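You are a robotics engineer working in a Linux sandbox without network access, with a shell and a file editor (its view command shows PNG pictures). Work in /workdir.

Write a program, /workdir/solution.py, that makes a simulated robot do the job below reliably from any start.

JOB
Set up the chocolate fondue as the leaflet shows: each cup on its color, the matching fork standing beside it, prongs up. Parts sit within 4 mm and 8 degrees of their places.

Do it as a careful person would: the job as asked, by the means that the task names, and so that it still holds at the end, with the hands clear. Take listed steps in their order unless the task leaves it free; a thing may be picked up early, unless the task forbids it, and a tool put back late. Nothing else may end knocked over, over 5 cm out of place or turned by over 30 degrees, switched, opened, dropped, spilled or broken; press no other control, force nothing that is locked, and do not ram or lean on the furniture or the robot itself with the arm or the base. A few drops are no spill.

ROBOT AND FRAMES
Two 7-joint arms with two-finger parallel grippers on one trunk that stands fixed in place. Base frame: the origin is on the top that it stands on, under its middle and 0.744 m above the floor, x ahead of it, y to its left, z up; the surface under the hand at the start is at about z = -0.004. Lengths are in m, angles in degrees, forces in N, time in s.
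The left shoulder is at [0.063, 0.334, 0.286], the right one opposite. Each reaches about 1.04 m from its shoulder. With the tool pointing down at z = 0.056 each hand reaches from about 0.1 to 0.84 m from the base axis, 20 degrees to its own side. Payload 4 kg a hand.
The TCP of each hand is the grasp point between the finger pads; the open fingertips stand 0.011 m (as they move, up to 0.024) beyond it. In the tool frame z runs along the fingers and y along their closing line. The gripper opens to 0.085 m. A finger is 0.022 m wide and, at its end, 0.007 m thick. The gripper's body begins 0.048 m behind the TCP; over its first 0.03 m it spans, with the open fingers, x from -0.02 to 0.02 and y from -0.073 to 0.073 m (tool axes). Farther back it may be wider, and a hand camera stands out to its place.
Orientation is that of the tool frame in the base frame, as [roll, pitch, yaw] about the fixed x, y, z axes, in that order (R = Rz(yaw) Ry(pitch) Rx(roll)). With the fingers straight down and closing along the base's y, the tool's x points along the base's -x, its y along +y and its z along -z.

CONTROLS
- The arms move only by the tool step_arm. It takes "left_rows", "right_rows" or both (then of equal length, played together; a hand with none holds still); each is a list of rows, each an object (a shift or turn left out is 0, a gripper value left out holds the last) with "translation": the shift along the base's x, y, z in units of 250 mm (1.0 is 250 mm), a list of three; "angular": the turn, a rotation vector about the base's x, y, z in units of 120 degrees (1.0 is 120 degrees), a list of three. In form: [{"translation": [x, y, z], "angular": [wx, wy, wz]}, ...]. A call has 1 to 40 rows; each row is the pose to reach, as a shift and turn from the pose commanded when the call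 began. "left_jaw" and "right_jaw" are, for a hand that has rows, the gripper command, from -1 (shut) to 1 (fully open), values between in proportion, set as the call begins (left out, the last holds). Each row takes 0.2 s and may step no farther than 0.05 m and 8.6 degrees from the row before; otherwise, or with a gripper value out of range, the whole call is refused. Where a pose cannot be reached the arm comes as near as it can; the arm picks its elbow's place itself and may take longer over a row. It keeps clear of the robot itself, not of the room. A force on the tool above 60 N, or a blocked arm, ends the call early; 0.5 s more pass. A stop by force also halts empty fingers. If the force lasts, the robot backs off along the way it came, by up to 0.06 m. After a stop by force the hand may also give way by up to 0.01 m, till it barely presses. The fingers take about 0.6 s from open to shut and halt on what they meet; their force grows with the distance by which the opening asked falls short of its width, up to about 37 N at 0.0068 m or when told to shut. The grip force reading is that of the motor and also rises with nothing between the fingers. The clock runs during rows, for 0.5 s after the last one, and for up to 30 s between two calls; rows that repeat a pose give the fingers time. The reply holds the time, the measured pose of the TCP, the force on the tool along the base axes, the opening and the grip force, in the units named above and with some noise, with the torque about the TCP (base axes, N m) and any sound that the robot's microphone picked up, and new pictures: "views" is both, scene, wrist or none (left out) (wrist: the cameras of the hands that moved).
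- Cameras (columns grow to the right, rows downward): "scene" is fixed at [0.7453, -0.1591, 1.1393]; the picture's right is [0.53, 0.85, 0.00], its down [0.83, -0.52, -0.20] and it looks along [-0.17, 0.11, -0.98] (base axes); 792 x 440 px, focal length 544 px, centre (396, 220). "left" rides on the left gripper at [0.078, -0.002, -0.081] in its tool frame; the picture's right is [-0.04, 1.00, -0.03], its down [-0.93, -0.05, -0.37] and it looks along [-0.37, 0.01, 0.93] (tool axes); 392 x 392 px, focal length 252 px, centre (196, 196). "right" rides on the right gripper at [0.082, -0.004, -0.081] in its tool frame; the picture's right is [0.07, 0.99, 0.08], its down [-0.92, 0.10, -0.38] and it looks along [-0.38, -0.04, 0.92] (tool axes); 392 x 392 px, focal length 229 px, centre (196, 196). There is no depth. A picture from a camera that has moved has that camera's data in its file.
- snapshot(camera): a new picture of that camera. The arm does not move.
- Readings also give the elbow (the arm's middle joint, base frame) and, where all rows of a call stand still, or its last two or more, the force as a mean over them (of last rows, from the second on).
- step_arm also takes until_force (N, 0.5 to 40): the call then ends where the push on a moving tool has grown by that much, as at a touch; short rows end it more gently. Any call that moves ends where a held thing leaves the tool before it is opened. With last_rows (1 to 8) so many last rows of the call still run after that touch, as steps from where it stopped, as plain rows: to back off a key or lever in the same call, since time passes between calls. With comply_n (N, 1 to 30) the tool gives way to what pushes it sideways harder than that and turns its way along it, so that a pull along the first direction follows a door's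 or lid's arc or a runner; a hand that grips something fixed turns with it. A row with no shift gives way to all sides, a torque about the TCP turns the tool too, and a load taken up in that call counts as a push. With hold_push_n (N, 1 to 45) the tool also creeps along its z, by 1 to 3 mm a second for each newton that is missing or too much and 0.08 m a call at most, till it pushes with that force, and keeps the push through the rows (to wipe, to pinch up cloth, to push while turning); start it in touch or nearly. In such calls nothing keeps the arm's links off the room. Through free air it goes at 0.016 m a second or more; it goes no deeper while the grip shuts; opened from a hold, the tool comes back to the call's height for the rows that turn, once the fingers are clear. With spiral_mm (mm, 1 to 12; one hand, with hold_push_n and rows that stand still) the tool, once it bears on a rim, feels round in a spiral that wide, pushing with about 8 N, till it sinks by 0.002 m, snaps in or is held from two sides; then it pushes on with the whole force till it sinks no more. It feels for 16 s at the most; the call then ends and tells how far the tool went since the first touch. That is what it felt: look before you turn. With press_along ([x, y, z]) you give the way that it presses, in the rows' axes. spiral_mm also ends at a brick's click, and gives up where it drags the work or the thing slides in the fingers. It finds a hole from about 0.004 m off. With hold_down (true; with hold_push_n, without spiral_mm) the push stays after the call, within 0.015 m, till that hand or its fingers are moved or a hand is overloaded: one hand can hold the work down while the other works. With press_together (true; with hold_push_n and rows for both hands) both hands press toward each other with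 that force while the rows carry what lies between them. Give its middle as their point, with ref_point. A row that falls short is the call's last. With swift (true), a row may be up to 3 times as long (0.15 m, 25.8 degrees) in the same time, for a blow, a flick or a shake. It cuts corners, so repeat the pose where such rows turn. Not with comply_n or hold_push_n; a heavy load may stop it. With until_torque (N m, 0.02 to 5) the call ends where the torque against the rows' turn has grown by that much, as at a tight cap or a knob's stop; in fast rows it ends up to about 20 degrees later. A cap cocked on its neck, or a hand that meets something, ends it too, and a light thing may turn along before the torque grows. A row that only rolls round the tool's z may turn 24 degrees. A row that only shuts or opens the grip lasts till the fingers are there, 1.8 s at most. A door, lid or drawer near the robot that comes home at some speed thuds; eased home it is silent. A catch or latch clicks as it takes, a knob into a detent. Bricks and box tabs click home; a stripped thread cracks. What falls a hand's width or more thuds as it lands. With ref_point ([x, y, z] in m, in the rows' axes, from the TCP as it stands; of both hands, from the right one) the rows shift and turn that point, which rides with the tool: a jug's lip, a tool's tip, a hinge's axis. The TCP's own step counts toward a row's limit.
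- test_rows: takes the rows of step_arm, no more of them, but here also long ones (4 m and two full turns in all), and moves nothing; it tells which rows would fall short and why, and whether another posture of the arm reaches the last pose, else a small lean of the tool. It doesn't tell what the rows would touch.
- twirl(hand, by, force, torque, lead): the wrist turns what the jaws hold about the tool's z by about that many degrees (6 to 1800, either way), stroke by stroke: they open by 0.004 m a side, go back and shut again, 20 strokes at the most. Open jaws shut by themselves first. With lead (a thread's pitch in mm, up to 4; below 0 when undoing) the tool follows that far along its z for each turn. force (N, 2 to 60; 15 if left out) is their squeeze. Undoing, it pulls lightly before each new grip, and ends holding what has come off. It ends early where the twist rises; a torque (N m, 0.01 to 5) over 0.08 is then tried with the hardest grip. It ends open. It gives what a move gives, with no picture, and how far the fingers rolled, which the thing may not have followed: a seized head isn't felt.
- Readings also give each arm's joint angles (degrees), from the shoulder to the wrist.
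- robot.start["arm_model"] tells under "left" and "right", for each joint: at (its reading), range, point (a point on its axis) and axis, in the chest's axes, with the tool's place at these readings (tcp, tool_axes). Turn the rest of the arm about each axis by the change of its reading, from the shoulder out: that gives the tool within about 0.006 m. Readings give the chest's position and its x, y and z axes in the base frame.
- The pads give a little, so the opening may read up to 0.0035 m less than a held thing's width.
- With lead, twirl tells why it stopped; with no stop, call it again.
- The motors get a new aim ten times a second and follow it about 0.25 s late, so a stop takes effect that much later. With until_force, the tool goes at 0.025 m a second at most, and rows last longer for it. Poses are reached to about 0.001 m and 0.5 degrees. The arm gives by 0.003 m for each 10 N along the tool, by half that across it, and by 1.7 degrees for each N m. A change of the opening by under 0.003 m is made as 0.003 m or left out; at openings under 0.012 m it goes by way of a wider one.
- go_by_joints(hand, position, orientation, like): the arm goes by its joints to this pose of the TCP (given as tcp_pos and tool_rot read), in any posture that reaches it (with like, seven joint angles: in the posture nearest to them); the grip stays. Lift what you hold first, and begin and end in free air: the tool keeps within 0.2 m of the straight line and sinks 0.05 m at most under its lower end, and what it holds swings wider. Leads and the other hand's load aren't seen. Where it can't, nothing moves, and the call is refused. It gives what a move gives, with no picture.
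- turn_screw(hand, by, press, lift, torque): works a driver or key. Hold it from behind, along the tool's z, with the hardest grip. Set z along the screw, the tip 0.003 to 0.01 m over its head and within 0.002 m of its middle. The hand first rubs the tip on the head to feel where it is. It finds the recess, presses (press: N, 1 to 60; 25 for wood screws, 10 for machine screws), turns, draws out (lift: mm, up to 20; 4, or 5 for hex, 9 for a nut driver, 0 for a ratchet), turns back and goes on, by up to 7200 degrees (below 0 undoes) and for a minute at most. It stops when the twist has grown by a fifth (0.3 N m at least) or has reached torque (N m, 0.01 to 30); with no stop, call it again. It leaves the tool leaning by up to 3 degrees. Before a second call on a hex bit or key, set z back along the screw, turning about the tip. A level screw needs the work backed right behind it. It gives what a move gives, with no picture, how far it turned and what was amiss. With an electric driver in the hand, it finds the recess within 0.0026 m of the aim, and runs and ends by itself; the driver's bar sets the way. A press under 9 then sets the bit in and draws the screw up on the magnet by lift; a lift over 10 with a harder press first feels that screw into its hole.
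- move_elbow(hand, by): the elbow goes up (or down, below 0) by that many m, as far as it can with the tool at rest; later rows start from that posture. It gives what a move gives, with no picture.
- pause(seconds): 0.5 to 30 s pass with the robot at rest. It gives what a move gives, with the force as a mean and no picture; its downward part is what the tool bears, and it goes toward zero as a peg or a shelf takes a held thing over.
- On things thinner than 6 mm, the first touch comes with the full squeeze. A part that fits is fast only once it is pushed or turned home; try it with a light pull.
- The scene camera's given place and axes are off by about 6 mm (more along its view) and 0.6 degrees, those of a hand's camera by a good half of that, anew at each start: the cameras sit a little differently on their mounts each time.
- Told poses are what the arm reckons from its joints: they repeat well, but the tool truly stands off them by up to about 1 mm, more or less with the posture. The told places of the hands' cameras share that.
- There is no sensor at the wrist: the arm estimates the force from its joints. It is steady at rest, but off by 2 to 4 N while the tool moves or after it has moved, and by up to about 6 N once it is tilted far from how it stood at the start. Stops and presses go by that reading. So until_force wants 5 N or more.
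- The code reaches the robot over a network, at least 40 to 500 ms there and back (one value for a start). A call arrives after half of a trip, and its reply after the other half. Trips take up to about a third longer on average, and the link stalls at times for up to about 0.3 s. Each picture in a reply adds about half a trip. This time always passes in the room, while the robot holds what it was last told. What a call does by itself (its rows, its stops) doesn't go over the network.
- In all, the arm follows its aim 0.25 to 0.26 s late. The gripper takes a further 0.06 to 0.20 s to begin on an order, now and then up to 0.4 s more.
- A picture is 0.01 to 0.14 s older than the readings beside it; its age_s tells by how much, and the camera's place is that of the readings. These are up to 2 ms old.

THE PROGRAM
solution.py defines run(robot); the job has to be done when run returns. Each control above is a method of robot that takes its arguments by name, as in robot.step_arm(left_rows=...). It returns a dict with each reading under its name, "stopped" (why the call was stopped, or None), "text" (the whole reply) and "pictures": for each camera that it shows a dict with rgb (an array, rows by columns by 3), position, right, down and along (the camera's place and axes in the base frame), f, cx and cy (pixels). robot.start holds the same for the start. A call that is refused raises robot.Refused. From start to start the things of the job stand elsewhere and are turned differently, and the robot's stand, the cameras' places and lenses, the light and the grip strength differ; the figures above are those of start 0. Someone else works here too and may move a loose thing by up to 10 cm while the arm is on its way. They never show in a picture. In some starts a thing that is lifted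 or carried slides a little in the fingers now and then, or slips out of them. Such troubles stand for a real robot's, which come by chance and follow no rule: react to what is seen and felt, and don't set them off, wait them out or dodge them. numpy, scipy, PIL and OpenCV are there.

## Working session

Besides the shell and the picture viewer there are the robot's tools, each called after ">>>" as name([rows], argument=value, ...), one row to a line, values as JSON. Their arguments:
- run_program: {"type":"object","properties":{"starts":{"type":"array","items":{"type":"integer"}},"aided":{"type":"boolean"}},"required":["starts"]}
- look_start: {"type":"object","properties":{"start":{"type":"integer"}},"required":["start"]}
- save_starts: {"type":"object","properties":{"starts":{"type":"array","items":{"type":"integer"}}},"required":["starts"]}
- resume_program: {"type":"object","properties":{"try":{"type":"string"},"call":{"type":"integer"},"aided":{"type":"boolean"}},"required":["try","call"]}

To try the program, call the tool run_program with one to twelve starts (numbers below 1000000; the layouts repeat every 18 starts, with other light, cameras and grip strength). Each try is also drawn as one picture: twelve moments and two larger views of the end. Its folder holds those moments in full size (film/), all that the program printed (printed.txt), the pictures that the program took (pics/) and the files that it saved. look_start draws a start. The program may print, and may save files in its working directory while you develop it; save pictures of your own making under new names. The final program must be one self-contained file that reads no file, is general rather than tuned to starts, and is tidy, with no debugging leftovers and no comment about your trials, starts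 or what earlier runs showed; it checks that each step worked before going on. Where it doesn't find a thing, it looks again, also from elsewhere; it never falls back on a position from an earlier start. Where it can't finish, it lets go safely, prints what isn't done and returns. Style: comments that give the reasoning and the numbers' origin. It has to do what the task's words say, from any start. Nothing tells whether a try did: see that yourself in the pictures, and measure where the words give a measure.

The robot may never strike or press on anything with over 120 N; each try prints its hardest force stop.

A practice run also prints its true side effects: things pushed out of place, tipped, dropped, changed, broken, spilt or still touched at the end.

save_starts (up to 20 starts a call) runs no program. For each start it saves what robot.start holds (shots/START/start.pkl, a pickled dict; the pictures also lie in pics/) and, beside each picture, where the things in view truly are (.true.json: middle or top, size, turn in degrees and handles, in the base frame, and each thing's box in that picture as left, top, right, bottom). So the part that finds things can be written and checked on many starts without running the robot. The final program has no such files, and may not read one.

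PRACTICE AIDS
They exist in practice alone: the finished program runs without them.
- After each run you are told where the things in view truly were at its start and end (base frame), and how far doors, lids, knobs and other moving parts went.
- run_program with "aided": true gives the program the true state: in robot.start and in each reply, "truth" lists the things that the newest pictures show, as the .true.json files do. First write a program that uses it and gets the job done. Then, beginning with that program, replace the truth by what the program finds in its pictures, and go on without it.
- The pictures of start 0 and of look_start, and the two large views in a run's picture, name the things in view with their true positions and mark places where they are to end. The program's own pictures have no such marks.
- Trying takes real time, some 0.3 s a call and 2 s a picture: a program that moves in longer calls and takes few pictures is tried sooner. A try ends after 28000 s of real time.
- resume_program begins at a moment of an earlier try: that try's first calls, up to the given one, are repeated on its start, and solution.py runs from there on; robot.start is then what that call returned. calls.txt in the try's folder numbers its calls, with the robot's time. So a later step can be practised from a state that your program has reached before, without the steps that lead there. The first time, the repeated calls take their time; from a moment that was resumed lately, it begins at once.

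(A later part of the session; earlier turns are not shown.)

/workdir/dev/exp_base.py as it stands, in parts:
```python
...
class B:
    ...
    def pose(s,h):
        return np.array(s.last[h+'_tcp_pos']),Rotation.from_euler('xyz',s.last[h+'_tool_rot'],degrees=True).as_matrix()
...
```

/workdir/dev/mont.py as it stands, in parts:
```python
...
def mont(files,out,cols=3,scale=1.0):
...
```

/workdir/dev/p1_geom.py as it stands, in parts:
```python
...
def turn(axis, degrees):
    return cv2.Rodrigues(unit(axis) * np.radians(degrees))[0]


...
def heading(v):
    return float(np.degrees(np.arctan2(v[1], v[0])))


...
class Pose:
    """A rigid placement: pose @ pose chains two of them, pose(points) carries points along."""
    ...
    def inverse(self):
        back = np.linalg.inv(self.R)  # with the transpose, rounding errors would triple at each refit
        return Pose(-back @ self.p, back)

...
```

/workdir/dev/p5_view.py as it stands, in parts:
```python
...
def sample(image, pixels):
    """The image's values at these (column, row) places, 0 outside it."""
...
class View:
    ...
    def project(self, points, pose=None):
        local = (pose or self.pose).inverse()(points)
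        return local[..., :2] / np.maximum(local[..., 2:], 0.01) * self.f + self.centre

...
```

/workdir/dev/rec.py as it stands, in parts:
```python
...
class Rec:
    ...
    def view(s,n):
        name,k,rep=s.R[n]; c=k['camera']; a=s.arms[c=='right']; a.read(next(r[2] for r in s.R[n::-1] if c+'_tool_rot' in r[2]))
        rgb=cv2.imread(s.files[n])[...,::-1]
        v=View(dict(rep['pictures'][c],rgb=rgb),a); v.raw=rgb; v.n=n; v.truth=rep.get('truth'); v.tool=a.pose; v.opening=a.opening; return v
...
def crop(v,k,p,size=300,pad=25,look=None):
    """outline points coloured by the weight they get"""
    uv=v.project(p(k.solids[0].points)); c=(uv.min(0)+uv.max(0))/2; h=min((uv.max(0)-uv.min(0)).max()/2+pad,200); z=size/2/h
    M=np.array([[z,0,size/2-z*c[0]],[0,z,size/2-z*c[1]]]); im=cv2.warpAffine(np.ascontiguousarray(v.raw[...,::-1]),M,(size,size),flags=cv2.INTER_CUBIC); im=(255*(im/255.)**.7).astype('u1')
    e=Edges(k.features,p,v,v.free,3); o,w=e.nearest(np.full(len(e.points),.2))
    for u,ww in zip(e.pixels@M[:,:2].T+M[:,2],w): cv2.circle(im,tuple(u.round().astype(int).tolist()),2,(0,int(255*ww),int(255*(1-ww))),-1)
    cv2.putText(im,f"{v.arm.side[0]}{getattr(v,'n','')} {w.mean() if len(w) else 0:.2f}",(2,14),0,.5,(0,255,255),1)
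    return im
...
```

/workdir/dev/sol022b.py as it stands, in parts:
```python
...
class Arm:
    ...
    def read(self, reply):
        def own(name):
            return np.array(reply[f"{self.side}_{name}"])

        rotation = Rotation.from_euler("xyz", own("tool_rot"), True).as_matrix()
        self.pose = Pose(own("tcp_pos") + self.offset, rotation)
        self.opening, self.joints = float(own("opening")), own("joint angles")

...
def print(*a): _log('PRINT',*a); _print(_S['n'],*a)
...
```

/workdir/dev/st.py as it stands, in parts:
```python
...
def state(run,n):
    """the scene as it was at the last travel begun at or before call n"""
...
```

```bash
cd /workdir && cat dev/p0_doc.py dev/p1_geom.py dev/p5_view.py dev/p8_kinds.py dev/pa_plan.py
```

```text
"""Sets up the chocolate fondue in the leaflet's order: six cups, the holder, the tea light, four
posts, the rest, the pot and six forks.

Everything is found with the two hand cameras, by laying the outlines of simple models on the
pictures' edges. The board's holes calibrate those cameras and give the set's size and the table's
height. Each part is looked at just before it is taken, again in the hand over its seat, and once
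more after it has been lowered by touch. After any setback the whole table is looked over anew.

The models' measures, for the set at full size, were triangulated from hand camera pictures; those of
the hand come from the robot's description and from pictures of it. Lengths are in m and angles in
degrees, unless a comment says mm.
"""

import collections
import copy
import itertools

import cv2
import numpy as np
from scipy import ndimage
from scipy.optimize import least_squares, linear_sum_assignment
from scipy.spatial.transform import Rotation

MM = 0.001
X, Y, Z = np.eye(3)
DOWN = np.diag([-1.0, 1.0, -1.0])  # the tool with its fingers down, closing along the base's y


# ---------------------------------------------------------------- geometry

def unit(v):
    v = np.asarray(v, float)
    return v / np.maximum(np.linalg.norm(v, axis=-1, keepdims=True), 1e-12)


def norm(v):
    return np.sqrt(np.einsum("...i,...i", v, v))


def merit_of(finding):
    return finding[0]


def wrap(degrees, period=360.0):
    return (degrees + period / 2) % period - period / 2


def turn(axis, degrees):
    return cv2.Rodrigues(unit(axis) * np.radians(degrees))[0]


def rotvec(matrix):
    """Rotation vector in degrees."""
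    return Rotation.from_matrix(matrix).as_rotvec(degrees=True)


def heading(v):
    return float(np.degrees(np.arctan2(v[1], v[0])))


def spun(pose, degrees, point, axis=Z):
    """The pose turned about an axis through the point."""
    return Pose(point, turn(axis, degrees)) @ pose.shifted(-np.asarray(point))


def angle_between(a, b):
    return float(np.degrees(np.arccos(np.clip(unit(a) @ unit(b), -1, 1))))


class Pose:
    """A rigid placement: pose @ pose chains two of them, pose(points) carries points along."""

    def __init__(self, p=(0, 0, 0), R=np.eye(3)):
        self.p, self.R = np.array(p, float), np.array(R, float)

    def __matmul__(self, other):
        return Pose(self.p + self.R @ other.p, self.R @ other.R)

    def __call__(self, points):
        return np.asarray(points) @ self.R.T + self.p

    def inverse(self):
        back = np.linalg.inv(self.R)  # with the transpose, rounding errors would triple at each refit
        return Pose(-back @ self.p, back)

    def shifted(self, by):
        return Pose(self.p + by, self.R)

    def nudged(self, six):
        """Shifted by six[:3] (m) and turned by six[3:] (rad), along its own axes."""
        return self @ Pose(six[:3], cv2.Rodrigues(np.array(six[3:6], float))[0])

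    @property
    def axis(self):
        return self.R[:, 2]


# ---------------------------------------------------------------- pictures

def ramp(value, zero, one):
    return np.clip((value - zero) / (one - zero), 0, 1)


def sample(image, pixels):
    """The image's values at these (column, row) places, 0 outside it."""
    flat = pixels.reshape(-1, 2)
    grid = np.zeros((len(flat) // 256 + 1, 256, 2), np.float32)
    grid.reshape(-1, 2)[:len(flat)] = flat
    values = cv2.remap(image, grid, None, cv2.INTER_LINEAR).reshape((-1,) + image.shape[2:])
    return values[:len(flat)].reshape(pixels.shape[:-1] + image.shape[2:])


def warmth(rgb):
    return (rgb[..., 0] - rgb[..., 2]) / (np.maximum(rgb[..., 0], rgb[..., 2]) + 1)


# Hue, its spread under colour casts, and least saturation. Wood has the hues of the warm three,
# but a saturation under 0.65.
COLOURS = {"red": (-2, 15, 0.6), "orange": (22, 10, 0.66), "yellow": (50, 16, 0.66),
           "green": (125, 40, 0.35), "blue": (218, 28, 0.4), "purple": (288, 35, 0.35)}


class View:
    """A hand camera's picture, with the means to go between it and the room."""

    def __init__(self, picture, arm):
        self.arm, self.opening = arm, arm.opening
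        self.load = [Thing(arm.load.kind, arm.pose @ arm.load.pose)] if arm.load else []
        axes = np.array([picture["right"], picture["down"], picture["along"]]).T
        self.told = Pose(picture["position"], axes)
        self.mount = arm.pose.shifted(-arm.offset).inverse() @ self.told
        self.f, self.centre = picture["f"], np.array([picture["cx"], picture["cy"]]) - 0.5
        self.rgb = cv2.GaussianBlur(np.asarray(picture["rgb"], np.float32), (0, 0), 0.7)
        self.take_calibration()
        # The grey fingers show the colour cast, mixed with some glow from the wooden table.
        fingers = np.median(self.rgb[self.free == 0], 0) + 1
        self.rgb *= (np.array([1.12, 1, 0.83]) * fingers[1] / fingers) ** 0.6

    def take_calibration(self):
        """Work out where the camera truly was, and which of its pixels the hand leaves free."""
        arm, (rows, columns) = self.arm, self.rgb.shape[:2]
        self.pose, self.tints = self.corrected(arm.mount_error, arm.offset), {}
        pixels = np.stack(np.meshgrid(np.arange(columns), np.arange(rows)), -1)
        rays = unit(np.dstack([(pixels - self.centre) / self.f, np.ones((rows, columns))]))
        self.free = np.ones((rows, columns), np.uint8)
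        to_camera = self.mount.nudged(arm.mount_error).inverse()
        palm = arm.balls[:3] * (1, 1, 1, 1.2)
        for *centre, radius in np.vstack([finger_balls(self.opening), palm]):
            centre = to_camera(centre)
            self.free[rays @ centre > np.sqrt(centre @ centre - (radius + MM) ** 2)] = 0

    def corrected(self, mount_error, offset):
        return self.told.nudged(mount_error).shifted(offset)

    def project(self, points, pose=None):
        local = (pose or self.pose).inverse()(points)
        return local[..., :2] / np.maximum(local[..., 2:], 0.01) * self.f + self.centre

    def tint(self, look):
        """For each pixel, from 0 to 255, how well it suits a colour or one of the other looks below."""
        if look not in self.tints:
            hue, saturation, value = cv2.split(cv2.cvtColor(self.rgb, cv2.COLOR_RGB2HSV))
            value = value / np.percentile(value[self.free > 0], 70)
            if look in COLOURS:
                middle, spread, vivid = COLOURS[look]
                tint = (ramp(np.abs(wrap(hue - middle)), spread + 3, spread - 3)
                        * ramp(saturation, vivid - 0.1, vivid + 0.05))
            elif look in ("dark", "iron"):
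                tint = ramp(value, 0.65, 0.4) * ramp(saturation * value, 0.22, 0.1)
            elif look in ("grey", "pale"):
                tint = ramp(saturation, 0.55, 0.25)
            elif look == "wood":
                tint = ramp(np.abs(hue - 38), 22, 12) * ramp(np.abs(saturation - 0.5), 0.28, 0.15)
            else:
                tint = np.ones_like(value)
            self.tints[look] = (255 * tint).astype(np.uint8)
        return self.tints[look]

    def border(self, look, inside, outside):
        """From 0 to 1, how well these pairs of pixels show the border of a thing with that look."""
        a, b = sample(self.rgb, inside), sample(self.rgb, outside)
        own, other = (sample(self.tint(look), pixels) / np.float32(255) for pixels in (inside, outside))
        warmer = warmth(b) - warmth(a)  # in any light, wood is warmer in colour than metal or paper
        if look == "pale":
            return own * ramp(warmer, 0.03, 0.12)
        step = norm(np.maximum(b - a, 0) if look in ("dark", "iron") else b - a)
        if look in ("grey", "any"):  # steel on steel shows only as a thin line
            step = np.maximum(step, norm(2 * sample(self.rgb, (inside + outside) / 2) - a - b))
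        step = (step / (0.04 * norm(a + b) + 7)) ** 2  # 1 for a step that is just above the grain
        step = step / (1 + step)
        if look == "iron":  # it is no darker than the board
            step = np.maximum(step, 0.8 * ramp(warmer, 0.1, 0.28))
        return step * np.clip(own - 2 * np.maximum(other - own, 0), 0, 1)

    def uncovered(self, things, point=None):
        """The free pixels, less those of the things that are nearer to the camera than the point."""
        free = self.free.copy()
        for thing in things:
            if 0.03 < (thing.centre - self.pose.p) @ self.pose.axis and (
                    point is None or norm(thing.centre - self.pose.p) < norm(point - self.pose.p)):
                for solid in thing.kind.solids:
                    pixels = self.project(thing.pose(solid.points)).round().astype(np.int32)
                    cv2.fillConvexPoly(free, cv2.convexHull(pixels), 0)
        return free

    def without(self, things, look):
        """The same picture, in which these things and their blurred edges no longer have that look."""
        view = copy.copy(self)
        view.tints = {look: self.tint(look) * cv2.erode(self.uncovered(things), np.ones((5, 5)))}
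        return view


# ---------------------------------------------------------------- the things of the set

class Kind:
    """The shape and looks of one sort of thing. Its frame stands on the middle of its foot.

    Figures are given in mm at full size; size is the length of such a millimetre in this set.
    The first solid's silhouette and the rims find the thing; a second solid tells which way it
    points, out of the ways that the first leaves open."""

    def __init__(self, name, size, look, solids, rims=(), core=0, period=0, grid=3):
        self.name, self.size, self.look, self.grid = name, size, look, grid * MM
        self.sort = name.split()[-1]
        self.period = period  # the span of headings that need telling apart; 0 if it is round
        self.solids = [solid.scaled(size) for solid in solids]
        body = self.solids[0]
        self.features = [(body.points, look)]
        self.features += [(circle(r, z) * size, look if look in COLOURS else "any") for r, z in rims]
        self.pointer = [(solid.points, "any") for solid in self.solids[1:2]]
        self.radius = norm(body.points[:, :2]).max()
        self.middle = (body.points.min(0) + body.points.max(0)) / 2
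        self.end_for_end = Pose(2 * self.middle, turn(Y, 180))
        self.core = self.middle + circle(core * size, 0, 6 if core else 1)  # these show its look
        self.skin = np.vstack([solid.skin() for solid in self.solids])
        self.extent, self.height = norm(self.skin).max(), self.skin[:, 2].max()

    def distance(self, points):
        return np.min([solid.distance(points) for solid in self.solids], 0)


class Thing:
    def __init__(self, kind, pose):
        self.kind, self.pose, self.sort = kind, pose, kind.sort

    @property
    def centre(self):
        return self.pose(self.kind.middle)


def tray(half):
    return Kind("tray", MM, "pale", [Solid([(0, 8), (13.5, 14)], half=half, wall=5)],
                core=90, period=180, grid=10)


def catalogue(size):
    handle = Pose((0, -52, 45), turn(X, 88))
    sheet = Pose(5 * Z, turn(Y, 60)) @ Pose((-148, 0, 0))
    kinds = [
        Kind("table", MM, "any", [Solid([(-750, 0), (0, 0)], half=(2000, 2000))]),
        Kind("board", size, "any", [Solid([(-24, 10), (0, 10)], half=(170, 90))]),
        Kind("pillar", MM, "any", [Solid([(0, 65), (360, 75)])]),
        Kind("leaflet", MM, "pale", [Solid([(-3, 1), (0, 1)], half=(148, 210), place=sheet)],
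             period=90, grid=15),
        Kind("block", size, "wood", [Solid([(0, 4), (16, 4)], half=(32, 32))], period=90),
        Kind("strip", size, "wood", [Solid([(0, 1), (8, 1)], half=(55, 3))]),
        Kind("holder", size, "grey", [Solid([(0, 23), (17, 23)])], rims=[(23.2, 16.5), (20.1, 16.5)]),
        Kind("tea light", size, "grey", [Solid([(0, 19), (15.6, 19)])], rims=[(19, 15.6)]),
        Kind("post", size, "iron", [Solid([(0, 6), (73, 6), (74, 3.2), (81, 3.2), (84, 1.5)])], grid=2.5),
        Kind("rest", size, "iron", [Solid([(0, 9), (8, 9)], half=(49, 49), bore=37)],
             rims=[(37, 8)], core=47, period=90, grid=4),
        Kind("pot", size, "grey", [Solid([(0, 34), (8, 37), (9, 48), (14, 51.5), (62, 53)], wall=5),
                                   Solid([(0, 9), (51, 10.5)], place=handle)],
             rims=[(53, 62), (49, 62)], core=50, grid=5),
    ]
    for colour in COLOURS:
        kinds.append(Kind(colour + " cup", size, colour, [Solid([(0, 19.9), (35, 25.5), (36, 24.7)])],
                          rims=[(23, 36)], core=18))
        kinds.append(Kind(colour + " fork", size, colour, [
            Solid([(0, 4.9), (1, 5.9), (84, 5.9), (85, 4.9)]), Solid([(85, 1.3), (160, 1.3)]),
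            Solid([(160, 4), (190, 4)])]))
    return {kind.name: kind for kind in kinds}


# ---------------------------------------------------------------- choosing how to take a part

HOVER = 0.06  # the hand stops this far over a part or seat to look at it
BACK_OFF = 0.045  # after letting go it draws back by the length of its pads and a little more
DRUMS = "cup", "holder", "light"  # these can roll away and come to rest on their side or their top

Grasp = collections.namedtuple("Grasp", "tool width opening cost")  # tool: in the part's frame
Plan = collections.namedtuple("Plan", "cost arm grasp")


def grasps(part):
    """The ways to hold a part, leaving out those that its symmetry repeats."""
    size = part.kind.size

    def grasp(contact, depth, width, spin, tilt, spare, cost):
        """The fingertips reach depth beyond the contact; they come in with spare more than width."""
        R = tool_rotation(spin, tilt)
        tcp = np.multiply(contact, size) + (depth * size - fingertip(width * size)) * R[:, 2]
        return Grasp(Pose(tcp, R), width * size, width * size + spare * MM, cost + 12 / spare)

    def rod(heights):
        """For a lying rod, a corner of each fingertip comes to 0.7 mm over the floor."""
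        return [grasp(height * Z, (5.2 - 11.5 * np.cos(np.radians(tilt))) / np.sin(np.radians(tilt)),
                      11.8, 0, sense * tilt, spare, (90 - tilt) / 40 + abs(height - heights[0]) / 8)
                for height in heights[:3 if part.origin else 1]
                for tilt in (40, 45, 50, 56, 62, 70, 80, 90) for sense in (1, -1) for spare in (14, 8, 4)]

    def from_above(height, depth, width, tilts):
        """However the fingers lean, their corners stay 3 mm over the floor. From below, it is mirrored."""
        ways = [(max(height, 3 + turn(Y, tilt)[2] @ (-11.5, 0, depth)), tilt, tilt / 10)
                for tilt in (tilts if upright(part.pose) else (0, 12, 24, 32, 38, 52, 58))]
        if overturned(part):
            ways += [(part.kind.height / size - at, 180 - tilt, cost) for at, tilt, cost in ways]
        return [grasp(at * Z, depth, width, 0, leaning, spare, cost)
                for at, tilt, cost in ways for leaning in {tilt, -tilt} for spare in (16, 7)]

    if part.sort == "cup":
        options = from_above(35, 16, 51, (0, 12, 24))
    elif part.sort == "holder":  # the fingertips stay over the 6 mm that sink into the board
        options = from_above(12, 4.3, 45.5, (0, 6))
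    elif part.sort == "light":
        options = from_above(12, 2.5, 36.5, (0, 6))
    elif part.sort == "post":
        options = from_above(62, 8, 11.8, (0, 10, 20)) if part.pose.axis[2] > 0.7 else rod((52, 60, 40))
    elif part.sort == "rest":  # by one of its sides, with a finger in the big hole, as deep as it goes
        options = [grasp((0, 46.5, 4), depth, 21, spin, tilt, spare, (7 - depth) / 4 + abs(tilt) / 6)
                   for depth in (7, 3.2) for spin in (0, 180) for tilt in (0, -15, 15) for spare in (16, 8)]
    elif part.sort == "pot":  # by its wall, since it would swing down on its handle
        options = [grasp(turn(Z, around) @ (0, 51, 48), 12, 6, around + flip, tilt, 20, abs(tilt) / 6)
                   for around in range(-135, 136, 15) for flip in (0, 180) for tilt in (0, -12, 12)]
    else:
        options = rod((64, 74, 46))
    return sorted(options, key=lambda option: option.cost)


def upright(pose):
    return pose.axis[2] > 0.98


def overturned(part):
    return part.sort in DRUMS and part.pose.axis[2] < -0.5


def equivalents(kind, pose, grasp):
    """The turns about its axis after which a thing is the same.

    Of those of a round thing that leans, the two that make the grasp's closing line level."""
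    spins = range(0, 360, 360 if kind.name == "pot" else kind.period or 15)
    if len(spins) > 4 and abs(pose.axis[2]) < 0.7:
        spins = heading(pose.R[2]) - heading(grasp.tool.R[:, 1]) + np.array([90, 270])
    return [Pose(R=turn(Z, spin)) for spin in spins]


def rate(arm, tools, opening, things):
    """The cost of coming down to each tool pose and leaving it: strain of the arm plus nearness to things."""
    p, R = stacked(tools)
    q, cost = arm.chain.easiest(p + HOVER * Z, R, HOVER)
    ok = np.isfinite(cost) & (R[:, 2, 2] < 0.05)
    cost[~ok] = np.inf
    if ok.any():
        q, p, R = q[ok], p[ok], R[ok]
        stages = (0, 0), (0.012, 0), (0.03, 0), (HOVER, 0), (0.015, BACK_OFF), (HOVER, BACK_OFF)
        gap = np.min([arm.clearance(q, p + lift * Z - back * R[..., 2], R, things, opening)
                      for lift, back in stages], 0)
        gap[:, -1] -= arm.ROOM  # to the other arm
        # The fingers' balls are a little oversize, so a slight overlap is only costly.
        cost[ok] += np.where(gap > -3 * MM, 4 * np.exp(-np.maximum(gap, -0.01) / (4 * MM)), np.inf).sum(1)
    return cost


def placings(arm, part, grasp, goal, things):
    """The tool poses that bring a part so held to the goal, and their costs."""
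    turns = equivalents(part.kind, goal, grasp)
    tools = [goal @ turned @ grasp.tool for turned in turns]
    cost = rate(arm, tools, grasp.opening, things)
    if part.sort == "fork":  # its prongs will have to be twisted into line afterwards
        cost += [(wrap(heading(turned.R[:, 0]), 180) / 50) ** 2 for turned in turns]
    return tools, cost


def plan(arms, part, start, goal, things):
    """The best arm and grasp to bring a part from one pose to another, or None."""
    best = Plan(np.inf, None, None)
    for arm, grasp in itertools.product(arms, grasps(part)):
        own_gap = part.kind.distance(grasp.tool(arm.balls[:, :3])) - arm.balls[:, 3]
        if grasp.cost > best.cost or own_gap.min() < 0:
            continue
        holds = [turned @ grasp.tool for turned in equivalents(part.kind, start, grasp)]
        tools = [start @ hold for hold in holds]
        cost = grasp.cost + rate(arm, tools, grasp.opening, things)
        for failed in part.failed:
            cost += [4 * (norm(t.p - failed.p) < 0.01 and norm(rotvec(t.R @ failed.R.T)) < 20) for t in tools]
        if cost.min() < best.cost:
            total = cost.min() + placings(arm, part, grasp, goal, things)[1].min()
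            if total < best.cost:
                best = Plan(total, arm, grasp._replace(tool=holds[cost.argmin()]))
    return best if best.arm else None
```

```bash
cd /workdir && cat dev/p6_fit.py dev/z_flip.py dev/st.py; grep -h FACE runs/032_*/log.txt
```

```text
# ---------------------------------------------------------------- finding things in pictures

def outline(points, pose, view, most=60):
    """Evenly spaced ones of these points on their silhouette, with its normals in the picture."""
    pixels = view.project(pose(points))
    hull = cv2.convexHull(pixels.astype(np.float32), returnPoints=False)[:, 0]
    hull = np.append(hull, hull[0])
    sides = np.diff(pixels[hull], axis=0)
    way = np.append(0, np.cumsum(norm(sides) + 1e-9))
    count = int(np.clip(way[-1] / 2.5, 8, most))
    at = (np.arange(count) + 0.5) * way[-1] / count
    on = np.stack([np.interp(at, way, points[hull, k]) for k in range(3)], 1)
    return on, unit(sides[np.searchsorted(way, at) - 1])[:, ::-1] * (1, -1)


def likeness(features, pose, shifts, views, slack=2.0):
    """For each shift of the pose, the share of the features' outlines that the pictures show."""
    shown, visible = np.zeros(len(shifts)), np.full(len(shifts), 10.0)  # a glimpse proves little
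    for view, (points, look) in itertools.product(views, features):
        on, normals = outline(points, pose, view, 28)
        pixels = view.project(pose(on) + shifts[:, None])
        free = sample(view.free, pixels)
        shown += np.sum(free * view.border(look, pixels - slack * normals, pixels + slack * normals), 1)
        visible += free.sum(1)
    return shown / visible


class Edges:
    """The edges that a picture shows across a thing's expected outline, up to reach pixels off."""

    def __init__(self, features, pose, view, free, reach):
        self.view, self.steps = view, np.arange(-reach, reach + 0.1, 0.5)
        columns = []
        for points, look in features:
            on, normals = outline(points, pose, view)
            pixels = view.project(pose(on))
            seen = (sample(free, pixels - 2 * normals) & sample(free, pixels + 2 * normals)) > 0
            on, normals, pixels = on[seen], normals[seen], pixels[seen]
            n = normals[:, None]
            across = pixels[:, None] + n * self.steps[:, None]
            before, here, after = (norm(sample(view.rgb, across + n * (t + 1))
                                        - sample(view.rgb, across + n * (t - 1))) for t in (-0.5, 0, 0.5))
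            weights = view.border(look, across - 2 * n, across + 2 * n) * (here > before) * (here >= after)
            summit = (after - before) / np.maximum(2 * here - before - after, 1e-3) / 4
            columns.append((on, pixels, normals, weights, self.steps + np.clip(summit, -0.25, 0.25)))
        self.points, self.pixels, self.normals, self.weights, self.offsets = map(np.vstack, zip(*columns))

    def moved(self, pose, camera=None):
        """How far outward each point of the outline lies with the thing at this pose."""
        return np.sum((self.view.project(pose(self.points), camera) - self.pixels) * self.normals, 1)

    def nearest(self, moved, width=1.2):
        """Offset and weight of the best edge about that far outward of each point."""
        weights = self.weights * np.exp(-0.5 * ((self.offsets - moved[:, None]) / width) ** 4)
        best = np.arange(len(moved)), weights.argmax(1)
        return self.offsets[best], weights[best]


def fit(features, pose, views, spread, pivot, covers=()):
    """Lay the features' outlines on the pictures' edges. Returns the pose and the share that fits.

    spread is how far the pose may be off: three shifts (mm) along the pivot's axes and three
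    turns (degrees) about them. covers are the pictures' usable pixels, if not all free ones."""
    spread = np.append(np.multiply(spread[:3], MM), np.radians(spread[3:]))
    covers = covers or [view.free for view in views]
    random = np.random.default_rng(0)

    def posed(x):
        return pivot.nudged(x[:6] * spread) @ pivot.inverse() @ pose

    def linearised(x, reach):
        edges = [Edges(features, posed(x), view, free, reach) for view, free in zip(views, covers)]
        slopes = [np.concatenate([e.moved(posed(x + 1e-3 * d)) for e in edges]) / 1e-3 for d in np.eye(7)]
        slopes[6] += 0.3  # a seventh unknown: blur makes an outline some tenths of a pixel wider
        return edges, np.stack(slopes, 1)

    x = np.zeros(7)
    slopes = linearised(x, 1)[1] if views and features else []
    if len(slopes) < 8:
        return pose, 0.0

    # First a random search over the whole spread, since the nearest edge is often a wrong one.
    reach = int(np.clip(2.5 * norm(slopes).max(), 3, 40))
    edges, slopes = linearised(x, reach)
    table = np.pad(np.vstack([e.weights for e in edges]), ((0, 0), (4, 4)))
    table = ndimage.grey_dilation(table, structure=-np.abs(np.arange(-3.0, 4))[None] ** 2 / 12)
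    tries = x[None]
    for width in (1.0, 0.4, 0.15, 0.05):
        tries = np.vstack([tries, np.resize(tries, (1500, 7)) + width * random.normal(size=(1500, 7))])
        column = np.clip(np.rint(2 * (tries @ slopes.T + reach) + 4), 0, table.shape[1] - 1).astype(int)
        merit = table[np.arange(len(table)), column].mean(1) - 0.008 * np.sum(tries ** 2, 1)
        tries = tries[np.argsort(-merit)[:12]]
    x = tries[0]

    # Then least squares. Neighbouring points err alike, so each counts as good to 1 pixel only.
    for _ in range(3):
        edges, slopes = linearised(x, 3)
        offsets, weights = np.hstack([e.nearest(np.full(len(e.points), 0.3 * x[6])) for e in edges])
        weighted = slopes.T * weights
        x = x + np.linalg.solve(weighted @ slopes + np.eye(7), weighted @ (offsets - 0.3 * x[6]) - x)
    return posed(x), float(weights.sum() / (len(weights) + 4))


def best_views(views, point, most=6):
    """The nearest of the views that show this point."""
    showing = [view for view in views if sample(view.free, view.project(point))]
    return sorted(showing, key=lambda view: norm(view.pose.p - point))[:most]


def candidates(kind, attitude, spins, views, area, others, count):
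    """Sweep a thing in this attitude over the area. Returns its likeliest distinct poses."""
    step = kind.grid
    xs, ys = (np.arange(low, high, step) for low, high in zip(*area))
    places = np.stack(np.meshgrid(xs, ys, [0.0]), -1).reshape(-1, 3)
    tinted, visible = np.zeros((2, len(places)))
    for view, point in itertools.product(views, attitude(kind.core)):
        pixels = view.project(places + point)
        tinted += sample(view.tint(kind.look) * view.free, pixels) / 255
        visible += sample(view.free, pixels)
    # One picture alone can't tell a thing on the table from one on the floor far behind it.
    places = places[tinted > np.maximum(0.4 * visible, 1.1 * len(kind.core))]
    foot = attitude(kind.middle) * (1, 1, 0) + Z * attitude.p[2]
    places = places[gaps(others, (places + foot + Z * 4 * MM)[:, None]).min(1) > 0]

    # Within a tile of 20 grid steps a thing shows a camera much the same silhouette.
    tiles = np.floor(places / (20 * step)) @ (1, 1000, 0)
    found = []
    for tile in np.unique(tiles):
        here = places[tiles == tile]
        middle = here.mean(0)
        near = best_views(views, attitude(kind.middle) + middle)
        for spin in spins:
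            pose = Pose(middle, turn(Z, spin)) @ attitude
            merit = likeness(kind.features, pose, here - middle, near, step / (1.4 * MM))
            found += [(merit[k], pose.shifted(here[k] - middle)) for k in np.argsort(-merit)[:12]]
    distinct = []
    for _, pose in sorted(found, key=merit_of, reverse=True):
        if all(norm(pose(kind.middle) - other(kind.middle)) > 4 * step for other in distinct):
            distinct.append(pose)
            if len(distinct) == count:
                break
    return distinct


def pointed(kind, pose, views):
    """Of the poses that the body's outline leaves open, the one that suits a pot's handle or fork's stem."""
    if kind.name == "pot":
        ways = [pose @ Pose(R=turn(Z, spin)) for spin in range(0, 360, 2)]
    else:
        ways = [pose, pose @ kind.end_for_end]
    return max(ways, key=lambda way: likeness(kind.pointer, way, np.zeros((1, 3)), views, 1.3))


def find(kind, attitude, views, area, others, count=5):
    """Where things of this kind may stand or lie in this attitude, as (share that fits, pose)."""
    leaning = abs(attitude.axis[2]) < 0.99
    period = 360 if leaning else kind.period
    stride = np.degrees(1.2 * kind.grid / norm(kind.solids[0].points - kind.middle).max())
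    loose, found = 0.7 * kind.grid / MM, []
    for pose in candidates(kind, attitude, np.arange(0, period or 1, stride), views, area, others, count):
        near = best_views(views, pose(kind.middle))
        spread, pivot = (loose, loose, 2, 0, 0, stride * bool(period)), Pose(pose(kind.middle))
        # The sweep is too coarse to tell at which end a post has its pin.
        ways = [pose] + [pose @ kind.end_for_end] * bool(leaning and kind.name == "post")
        share, pose = max((fit(kind.features, way, near, spread, pivot)[::-1] for way in ways), key=merit_of)
        if kind.pointer:
            pose = pointed(kind, pose, near)
            spread = 4, 4, 0.5, 0, 0, 3
            pose = fit(kind.features + kind.pointer, pose, near, spread, Pose(pose(kind.middle)))[0]
        if len(near) > 1 and gaps(others, pose(kind.middle)[None]).min() > 0:
            found.append((share, pose))
    return sorted(found, key=merit_of, reverse=True)


def find_tray(views, area, table, parts):
    """Trays differ by up to 10 cm, so find a usual one and then move each side onto the true rim."""
    found, usual = [(0, None)], tray((147, 112))
    covers = [view.uncovered(parts) for view in views]
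    for _, pose in find(usual, table.pose, views, area, [table], 4)[:2]:
        pose.p[2], corner, sides = table.pose.p[2], usual.skin.max(0), []
        for k in range(4):
            side, changes = pose @ Pose(R=turn(Z, 90 * k)), np.arange(-0.05, 0.11, MM)
            along = np.outer(np.linspace(-0.8, 0.8, 15), corner[1 - k % 2] * Y) + corner[2] * Z
            rim = np.outer(corner[k % 2] + changes, X)[:, None] + along
            shown, visible = 0, 10
            for view, cover in zip(views, covers):
                inside, outside = (view.project(side(rim + way * 2.5 * MM * X)) for way in (-1, 1))
                free = sample(cover, inside) & sample(cover, outside)
                shown, visible = shown + free * view.border("pale", inside, outside), visible + free.sum(1)
            merit = ndimage.uniform_filter(shown.sum(1) / visible, 5) - 2 * np.abs(changes)
            sides.append(corner[k % 2] + changes[merit.argmax()])
        high, low = np.reshape(sides, (2, 2))
        kind, pose = tray((high + low) / 2 / MM - 14), pose @ Pose(np.append(high - low, 0) / 2)
        pose, share = fit(kind.features, pose, best_views(views, pose.p), (1, 1, 0, 0, 0, 0.5), pose)
        found.append((share, Thing(kind, pose)))
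    return max(found, key=merit_of)


# ---- dev: overturn some parts, take pictures, turn them back
def _flip(scene,part):
    part.origin=part.pose; e=part.kind.end_for_end; part.pose=part.pose@e
    att=Scene.attitude; Scene.attitude=lambda s,k,t,l:att(s,k,99,l-5.5) if t==81 else att(s,k,t,l)
    g=_G['gaps']; _G['gaps']=lambda t,p,r=0.:g(t,p,r)+(.006 if _sys._getframe(1).f_code.co_name=='stopover' else 0)
    try: c,place=stopover(scene,part,part.origin,np.inf)
    finally: Scene.attitude=att; _G['gaps']=g
    t=Transfer(scene,part,c); t.take(); t.set_down(place)
    V=scene.look_around(part.centre,.24)
    for sp in ((12,12,0,0,0,5),(2,2,0,0,0,2)): part.pose=scene.refit(part,V,sp)[0]
    _faces(scene,part,True)
    opts=[(plan(scene.arms,part,part.pose,o.origin,scene.things(without=part)),o.origin) for o in scene.parts[:8] if o.origin]
    c,place=min([o for o in opts if o[0]],key=lambda o:o[0].cost)
    t=Transfer(scene,part,c); t.take(); t.set_down(place); part.pose=part.pose@e
    print('FLIPPED',part.kind.name)
def set_up(scene):
    scene.survey(0)
    for part in scene.parts[:4]:
        for _ in range(2):
            try: part.seated or move_part(scene,part)
            except Trouble as t: print(t); scene.look_again(part,0)
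    for part in (scene.parts[6],scene.parts[7]):
        try:
            _faces(scene,part,False); _flip(scene,part)
            part.pose=scene.refit(part,scene.look_around(part.centre,.24),(2,2,1,2,2,2))[0]
            _faces(scene,part,False)
            for _ in range(4):
                if not part.seated: move_part(scene,part)
                if not part.seated:
                    V=scene.look_around(part.centre,.24)
                    for sp in ((12,12,0,0,0,5),(2,2,0,0,0,2)): part.pose=scene.refit(part,V,sp)[0]
                    _faces(scene,part,False)
            print('BACK',part.kind.name,part.seated)
        except Trouble as t: print(part.kind.name,t); return
def _faces(scene,part,wrong):
    for k,pose in enumerate((part.pose,part.pose@part.kind.end_for_end)):
        lean=angle_between(pose.axis,Z); arm=min(scene.arms,key=lambda a:norm(a.chain.shoulder-part.centre))
        if lean<120:
            for spin,tilt in ([(heading(pose.axis)-arm.bearing(part.centre),33)] if lean>45 else [(0,20),(90,20)]):
                for v in scene.look_at(arm,part.centre,.17,spin,tilt):
                    _log('FACE',part.sort,int(k==wrong),*pose.p,*pose.R.ravel())
exec(open('dev/rec.py').read())
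def state(run,n):
    """the scene as it was at the last travel begun at or before call n"""
    d='runs/'+run.replace('_','_start'); ST=pickle.load(open(d+'/states.pkl','rb')); s=ST[max(k for k in ST if k<=n)]
    r=Rec(run); sc=Scene(r.arms); size=s['size']; K=sc.kinds=catalogue(size); sc.leaflets=[]; sc.rec=r
    for nm,half,p,R in s['fx']:
        t=Thing(tray(half/MM) if nm=='tray' else K[nm],Pose(p,R))
        if nm=='table': sc.table=t
        elif nm=='board': sc.board=t
        elif nm!='pillar': getattr(sc,nm+'s').append(t)
    for nm,pose,seat,sink,play,seated,origin in s['parts']:
        P=Part(K[nm],seat/size,sink/size,play/MM); P.pose=pose and Pose(*pose); P.seated=seated; P.origin=origin and Pose(*origin); sc.parts.append(P)
    for a,(aim,j,o,load,me,off) in zip(sc.arms,s['arms']):
        a.correct(me,off); a.pose=a.aim=Pose(*aim); a.joints=j; a.opening=o; a.load=load and Thing(K[load[0]],Pose(*load[1]))
    return sc,sc.arms[s['side']=='right'],Pose(*s['goal'])
 191   380 FACE holder 1 0.5531871163823147 0.27501968603274174 0.00021795379607940021 0.9999989423620423 0.001454398431196686 0.0 -0.001454398431196686 0.9999989423620423 0.0 0.0 0.0 1.0
 194   385 FACE holder 1 0.5531871163823147 0.27501968603274174 0.00021795379607940021 0.9999989423620423 0.001454398431196686 0.0 -0.001454398431196686 0.9999989423620423 0.0 0.0 0.0 1.0
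 231   487 FACE holder 0 0.639698934140211 0.43209681460889204 0.022059296910978292 0.9662548176662171 -0.2567717168967611 -0.020491772463961704 0.020197644964663582 -0.003783025162931997 0.9997888496370113 -0.2567950203463974 -0.9664646781556512 0.0015308176858123425
 237   498 FACE holder 1 0.6393626546600315 0.44850381284374297 0.02208441833844582 -0.9662548176662171 -0.2567717168967611 0.020491772463961822 -0.020197644964663704 -0.003783025162931997 -0.9997888496370113 0.2567950203463974 -0.9664646781556512 -0.001530817685812374
 270   554 FACE holder 0 0.6235492541518465 0.3690977240433652 -0.00013535399590415206 0.7050147728207655 -0.7088242387636478 -0.02285538548393691 0.7087746972802684 0.7053395371057631 -0.011600253906341364 0.024343348162241284 -0.00802096855515874 0.9996714787687451
 273   560 FACE holder 0 0.6235492541518465 0.3690977240433652 -0.00013535399590415206 0.7050147728207655 -0.7088242387636478 -0.02285538548393691 0.7087746972802684 0.7053395371057631 -0.011600253906341364 0.024343348162241284 -0.00802096855515874 0.9996714787687451
 309   655 FACE holder 1 0.6398099847860576 0.4325377891213153 0.022335749564266795 0.9999982709551362 -9.375219385524885e-05 0.0018572283824320158 -0.0018569446488512097 0.002940848476810574 0.9999939515651121 -9.921345406081306e-05 -0.9999956713010125 0.002940669299316755
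 315   666 FACE holder 0 0.639840462764286 0.4489481531738322 0.022384007309910477 -0.9999982709551362 -9.375219385524885e-05 -0.0018572283824318933 0.0018569446488510871 0.002940848476810574 -0.9999939515651121 9.92134540608127e-05 -0.9999956713010125 -0.002940669299316755
 341   710 FACE light 1 0.5458883901145634 0.3551211139841617 0.00021795379607940021 0.9999994797284635 0.0010200699987821086 0.0 -0.0010200699987821086 0.9999994797284635 0.0 0.0 0.0 1.0
 344   715 FACE light 1 0.5458883901145634 0.3551211139841617 0.00021795379607940021 0.9999994797284635 0.0010200699987821086 0.0 -0.0010200699987821086 0.9999994797284635 0.0 0.0 0.0 1.0
 380   812 FACE light 0 0.6361694267863649 0.43329801296994713 0.018089403060888104 0.4993393488959961 -0.8662235075474608 -0.017805887124682288 0.008990052463767922 -0.015370140678031819 0.9998414562980656 -0.8663598522558752 -0.4994202576465152 0.00011247873959233462
 386   822 FACE light 1 0.635901287693725 0.4483546388486942 0.01809109687973377 -0.4993393488959961 -0.8662235075474608 0.01780588712468235 -0.008990052463768045 -0.015370140678031819 -0.9998414562980656 0.8663598522558752 -0.4994202576465152 -0.00011247873959244072
 418   878 FACE light 0 0.6239962040184439 0.36998704099035723 -4.132127379548149e-05 0.24881552241828822 -0.9679796306714608 -0.033260643542426215 0.9681424843217044 0.2495610706402532 -0.020479308393817675 0.02812411518808634 -0.027105472252530214 0.9992368725776958
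 421   883 FACE light 0 0.6239962040184439 0.36998704099035723 -4.132127379548149e-05 0.24881552241828822 -0.9679796306714608 -0.033260643542426215 0.9681424843217044 0.2495610706402532 -0.020479308393817675 0.02812411518808634 -0.027105472252530214 0.9992368725776958
 454   966 FACE light 1 0.6410530692126115 0.44738174680736037 0.016436473508241824 -0.5022945687605168 -0.8644216049341735 -0.0218049333113789 0.01068332218484803 0.01901106263539502 -0.9997621947866241 0.8646305759229088 -0.5024080696211998 -0.00031425899906985775
 460   977 FACE light 0 0.640724708429897 0.43232631452877546 0.01643174107776675 0.5022945687605168 -0.8644216049341735 0.021804933311378838 -0.010683322184847906 0.01901106263539502 0.9997621947866241 -0.8646305759229088 -0.5024080696211998 0.0003142589990699636
 150   281 FACE holder 1 0.5428358156379705 0.1701163421898138 -0.005716570396637404 0.9999943211498487 -0.0033701139525912803 0.0 0.0033701139525912803 0.9999943211498487 0.0 0.0 0.0 1.0
 153   286 FACE holder 1 0.5428358156379705 0.1701163421898138 -0.005716570396637404 0.9999943211498487 -0.0033701139525912803 0.0 0.0033701139525912803 0.9999943211498487 0.0 0.0 0.0 1.0
 188   383 FACE holder 0 0.6330604268386182 -0.4095734352168749 0.017822962306440225 -0.9662441198532818 -0.25758579707385526 0.004675253445886711 -0.004227195337434454 -0.0022932038546753805 -0.9999884359509661 0.25759353964829107 -0.9662527093684689 0.0011269292598248396
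 194   394 FACE holder 1 0.6331348656072601 -0.42549511918328503 0.017840905125459296 0.9662441198532818 -0.25758579707385526 -0.004675253445886829 0.004227195337434576 -0.0022932038546753805 0.9999884359509661 -0.25759353964829107 -0.9662527093684689 -0.0011269292598248082
 228   456 FACE holder 0 0.6344025949386995 -0.41628749930653236 -0.00328098869438382 0.7191462512853587 0.6938442753663859 0.03753386209158776 -0.6948124540701152 0.7186719595116231 0.027317911354787738 -0.008020157808914602 -0.045724568374326584 0.9989218892965063
 231   461 FACE holder 0 0.6344025949386995 -0.41628749930653236 -0.00328098869438382 0.7191462512853587 0.6938442753663859 0.03753386209158776 -0.6948124540701152 0.7186719595116231 0.027317911354787738 -0.008020157808914602 -0.045724568374326584 0.9989218892965063
 267   560 FACE holder 1 0.6568991489333418 -0.4224764707590004 0.018653264372867184 0.9640830512819925 -0.26212900727754357 -0.04280483354123934 0.04137023680876961 -0.010991745961743118 0.9990834224563528 -0.2623592455721542 -0.9649702405071372 0.0002473831198056924
 273   571 FACE holder 0 0.6562176160201834 -0.40656919629806904 0.018657203174267847 -0.9640830512819925 -0.26212900727754357 0.042804833541239456 -0.041370236808769736 -0.010991745961743118 -0.9990834224563528 0.2623592455721542 -0.9649702405071372 -0.00024738311980572453
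 194   399 FACE holder 1 0.5380057828484899 0.3509177695767225 -0.001997333093470912 0.9999348197562673 0.011417365676951964 0.0 -0.011417365676951964 0.9999348197562673 0.0 0.0 0.0 1.0
 197   405 FACE holder 1 0.5380057828484899 0.3509177695767225 -0.001997333093470912 0.9999348197562673 0.011417365676951964 0.0 -0.011417365676951964 0.9999348197562673 0.0 0.0 0.0 1.0
 231   498 FACE holder 0 0.6051067976729922 0.4227988579925345 0.020204195714018075 0.2598457122594504 -0.9656249211450587 -0.006979791112805058 0.0025322139678480558 -0.00654667674710044 0.9999753641545326 -0.9656468265948995 -0.25985698506518634 0.0007440430307430574
 237   509 FACE holder 1 0.6049888112420067 0.43970244756753035 0.020216773021888505 -0.2598457122594504 -0.9656249211450587 0.00697979111280509 -0.002532213967848178 -0.00654667674710044 -0.9999753641545326 0.9656468265948995 -0.25985698506518634 -0.0007440430307431757
 271   578 FACE holder 0 0.6004738091917108 0.4296416433421432 -0.0027049265900614683 -0.7051356411814318 0.709070733462626 -0.0015564325955657239 -0.7059745546274092 -0.7018483032821452 0.09491515895053339 0.06620918179740526 0.06802686327288399 0.9954841486025634
 274   583 FACE holder 0 0.6004738091917108 0.4296416433421432 -0.0027049265900614683 -0.7051356411814318 0.709070733462626 -0.0015564325955657239 -0.7059745546274092 -0.7018483032821452 0.09491515895053339 0.06620918179740526 0.06802686327288399 0.9954841486025634
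 312   684 FACE holder 1 0.6093555458261206 0.4029468610635704 0.021065457911904114 -0.7047523467775758 -0.7094487061437746 -0.0025812908444476047 -0.0022421775295688525 -0.0014110983661486886 0.999996490714506 -0.7094498589410149 0.7047556613127173 -0.0005962350622199841
 318   695 FACE holder 0 0.6093119116701481 0.41985080776206324 0.021055379150823325 0.7047523467775758 -0.7094487061437746 0.0025812908444475184 0.00224217752956873 -0.0014110983661486886 -0.999996490714506 0.7094498589410149 0.7047556613127173 0.0005962350622198973
 147   270 FACE holder 1 0.5385552495444162 0.32472117908957776 -0.0020309062657413645 0.9999891990473536 -0.004647772437659226 0.0 0.004647772437659226 0.9999891990473536 0.0 0.0 0.0 1.0
 150   274 FACE holder 1 0.5385552495444162 0.32472117908957776 -0.0020309062657413645 0.9999891990473536 -0.004647772437659226 0.0 0.004647772437659226 0.9999891990473536 0.0 0.0 0.0 1.0
 184   360 FACE holder 0 0.6156555209982854 -0.3735995862988111 0.01760577344735865 0.9661100181971493 -0.2578636936298061 0.011736619900870639 -0.011864408353543158 0.0010604961461051642 0.9999290530644384 -0.2578578456311236 -0.9661807237031369 -0.002034844209765217
 190   370 FACE holder 1 0.6158530578878969 -0.3567699644278738 0.01757152535894511 -0.9661100181971493 -0.2578636936298061 -0.01173661990087052 0.011864408353543035 0.0010604961461051642 -0.9999290530644384 0.2578578456311236 -0.9661807237031369 0.0020348442097651853
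 223   426 FACE holder 0 0.6143258690588856 -0.2792833824376377 -0.005030666826735711 0.9665883343751692 0.2532059518222134 0.03992164590348655 -0.25039723007746734 0.9660051433390258 -0.06430622218790787 -0.05484723347050722 0.052161374640203026 0.9971313714733261
 226   432 FACE holder 0 0.6143258690588856 -0.2792833824376377 -0.005030666826735711 0.9665883343751692 0.2532059518222134 0.03992164590348655 -0.25039723007746734 0.9660051433390258 -0.06430622218790787 -0.05484723347050722 0.052161374640203026 0.9971313714733261
 261   526 FACE holder 1 0.6331821642407224 -0.3817533074957446 0.015742669942470505 0.4999445297518742 -0.8659874592915986 -0.011008520375559739 0.006591545111133579 -0.008905946182305696 0.9999386159438218 -0.8660323427587597 -0.49998640428743607 0.00125571632748831
 267   536 FACE holder 0 0.6329968818602261 -0.3649235246737442 0.01576380467288365 -0.4999445297518742 -0.8659874592915986 0.0110085203755598 -0.006591545111133701 -0.008905946182305696 -0.9999386159438218 0.8660323427587597 -0.49998640428743607 -0.001255716327488416
```

```bash
cd /workdir && cat dev/rec.py | head -70; cat > dev/t_face.py <<'E'
exec(open('dev/st.py').read())
import glob
D=[]
for s in (110,114,117,119):
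    L=[l.split() for l in open(f'runs/032_start{s}/log.txt') if ' FACE ' in l]
    sc,arm,goal=state(f'032_{s}',int(L[0][0]))
    for l in L:
        n=max(k for k in sc.rec.shots if k<=int(l[0])); v=sc.rec.view(n); x=np.array(l[5:],float)
        kind=sc.kinds['holder' if l[3]=='holder' else 'tea light']
        D.append((s,n,kind,int(l[4]),Pose(x[:3],x[3:].reshape(3,3)),v))
if __name__=='__main__':
    for top in (1,0):
        ims=[crop(v,k,p,160,0.25) for s,n,k,t,p,v in D if t==top]
        print([(s,n) for s,n,k,t,p,v in D if t==top])
        mont(ims,f'/tmp/face{top}.png',7,1)
E
OMP_NUM_THREADS=1 python3 dev/t_face.py
```

```text
exec(open('dev/off.py').read())
import os
class Rec:
    """views of a recorded try; cal() calibrates on the survey pictures"""
    def __init__(s,d):
        s.d=d=d if '/' in d else 'runs/'+d.replace('_','_start'); s.R=pickle.load(open(d+'/rec.pkl','rb'))
        s.arms=[Arm(NS(start=s.R[0][2]),x) for x in('left','right')]
        s.shots=[n for n,r in enumerate(s.R) if r[0]=='snapshot']
        s.files=dict(zip(s.shots,sorted(glob.glob(d+'/pics/*.png'),key=lambda f:int(f.split('/')[-1].split('_')[0]))[3:]))
        s.first=min([n for n,r in enumerate(s.R) if any(k.endswith('_jaw') and v<.99 for k,v in r[1].items())]+[9999])
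    def view(s,n):
        name,k,rep=s.R[n]; c=k['camera']; a=s.arms[c=='right']; a.read(next(r[2] for r in s.R[n::-1] if c+'_tool_rot' in r[2]))
        rgb=cv2.imread(s.files[n])[...,::-1]
        v=View(dict(rep['pictures'][c],rgb=rgb),a); v.raw=rgb; v.n=n; v.truth=rep.get('truth'); v.tool=a.pose; v.opening=a.opening; return v
    def survey_views(s): return [s.view(n) for n in s.shots if n<s.first]
    def cal(s):
        f=s.d+'/cal.pkl'
        if not os.path.exists(f):
            V=s.survey_views(); size=.965*MM
            b,col,m=locate_board(V,Scene.AREA,dict.fromkeys(COLOURS,.012),size)[:3]; b,size,sh=calibrate(s.arms,V,b.shifted(18*MM*Z),size)
            pickle.dump((b.p,b.R,size,col,[(a.mount_error,a.offset) for a in s.arms]),open(f,'wb'))
        p,R,s.size,s.colours,e=pickle.load(open(f,'rb')); s.board=Pose(p,R); s.K=catalogue(s.size); s.table=p[2]-24*s.size
        for a,x in zip(s.arms,e): a.correct(*x)
        return s
def draw(v,things=(),z=2):
    im=cv2.resize(v.raw[...,::-1],None,fx=z,fy=z,interpolation=cv2.INTER_CUBIC); im=(255*(im/255.)**.7).astype('u1')
    for k,p in things:
        if (p(k.middle)-v.pose.p)@v.pose.axis<.03: continue
        for pts,look in k.features+k.pointer:
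            on,n=outline(pts,p,v); uv=v.project(p(on))
            for u,f in zip(uv,sample(v.free,uv)):
                if np.abs(u).max()<2000: cv2.circle(im,tuple(((u+.5)*z-.5).round().astype(int).tolist()),1,(255,255,0) if f else (0,0,255),-1)
    cv2.putText(im,str(getattr(v,'n','')),(2,14),0,.5,(0,255,255),1)
    return im
def crop(v,k,p,size=300,pad=25,look=None):
    """outline points coloured by the weight they get"""
    uv=v.project(p(k.solids[0].points)); c=(uv.min(0)+uv.max(0))/2; h=min((uv.max(0)-uv.min(0)).max()/2+pad,200); z=size/2/h
    M=np.array([[z,0,size/2-z*c[0]],[0,z,size/2-z*c[1]]]); im=cv2.warpAffine(np.ascontiguousarray(v.raw[...,::-1]),M,(size,size),flags=cv2.INTER_CUBIC); im=(255*(im/255.)**.7).astype('u1')
    e=Edges(k.features,p,v,v.free,3); o,w=e.nearest(np.full(len(e.points),.2))
    for u,ww in zip(e.pixels@M[:,:2].T+M[:,2],w): cv2.circle(im,tuple(u.round().astype(int).tolist()),2,(0,int(255*ww),int(255*(1-ww))),-1)
    cv2.putText(im,f"{v.arm.side[0]}{getattr(v,'n','')} {w.mean() if len(w) else 0:.2f}",(2,14),0,.5,(0,255,255),1)
    return im
def scenefile(n):
    size,fx,parts=pickle.load(open(f'dev/scene{n}.pkl','rb')); K=catalogue(size)
    return [(K[nm],Pose(*p)) for nm,p,*_ in parts if p]
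[(110, 191), (110, 194), (110, 237), (110, 309), (110, 341), (110, 344), (110, 386), (110, 454), (114, 150), (114, 153), (114, 194), (114, 267), (117, 194), (117, 197), (117, 237), (117, 312), (119, 147), (119, 150), (119, 190), (119, 261)]
[(110, 231), (110, 270), (110, 273), (110, 315), (110, 380), (110, 418), (110, 421), (110, 460), (114, 188), (114, 228), (114, 231), (114, 273), (117, 231), (117, 271), (117, 274), (117, 318), (119, 184), (119, 223), (119, 226), (119, 267)]
```

```bash
cd /workdir && cat >> dev/t_face.py <<'E'
def face(v,k,p,n=160):
    g=np.linspace(-1.15,1.15,n)*k.radius; P=np.stack(np.meshgrid(g,g,[k.height]),-1)[:,:,0]
    # turn so that the camera lies toward the picture's bottom
    c=p.inverse()(v.pose.p); P=P@turn(Z,heading(c)-90).T
    im=sample(v.raw.astype('f4'),v.project(p(P))); return (255*(im/255.)**.7).astype('u1')[...,::-1].copy()
if __name__=='__main__':
    mont([face(v,k,p) for top in (1,0) for s,n,k,t,p,v in D if t==top],'/tmp/face.png',10,1)
E
OMP_NUM_THREADS=1 python3 dev/t_face.py >/dev/null
```

```text
(no output)
```

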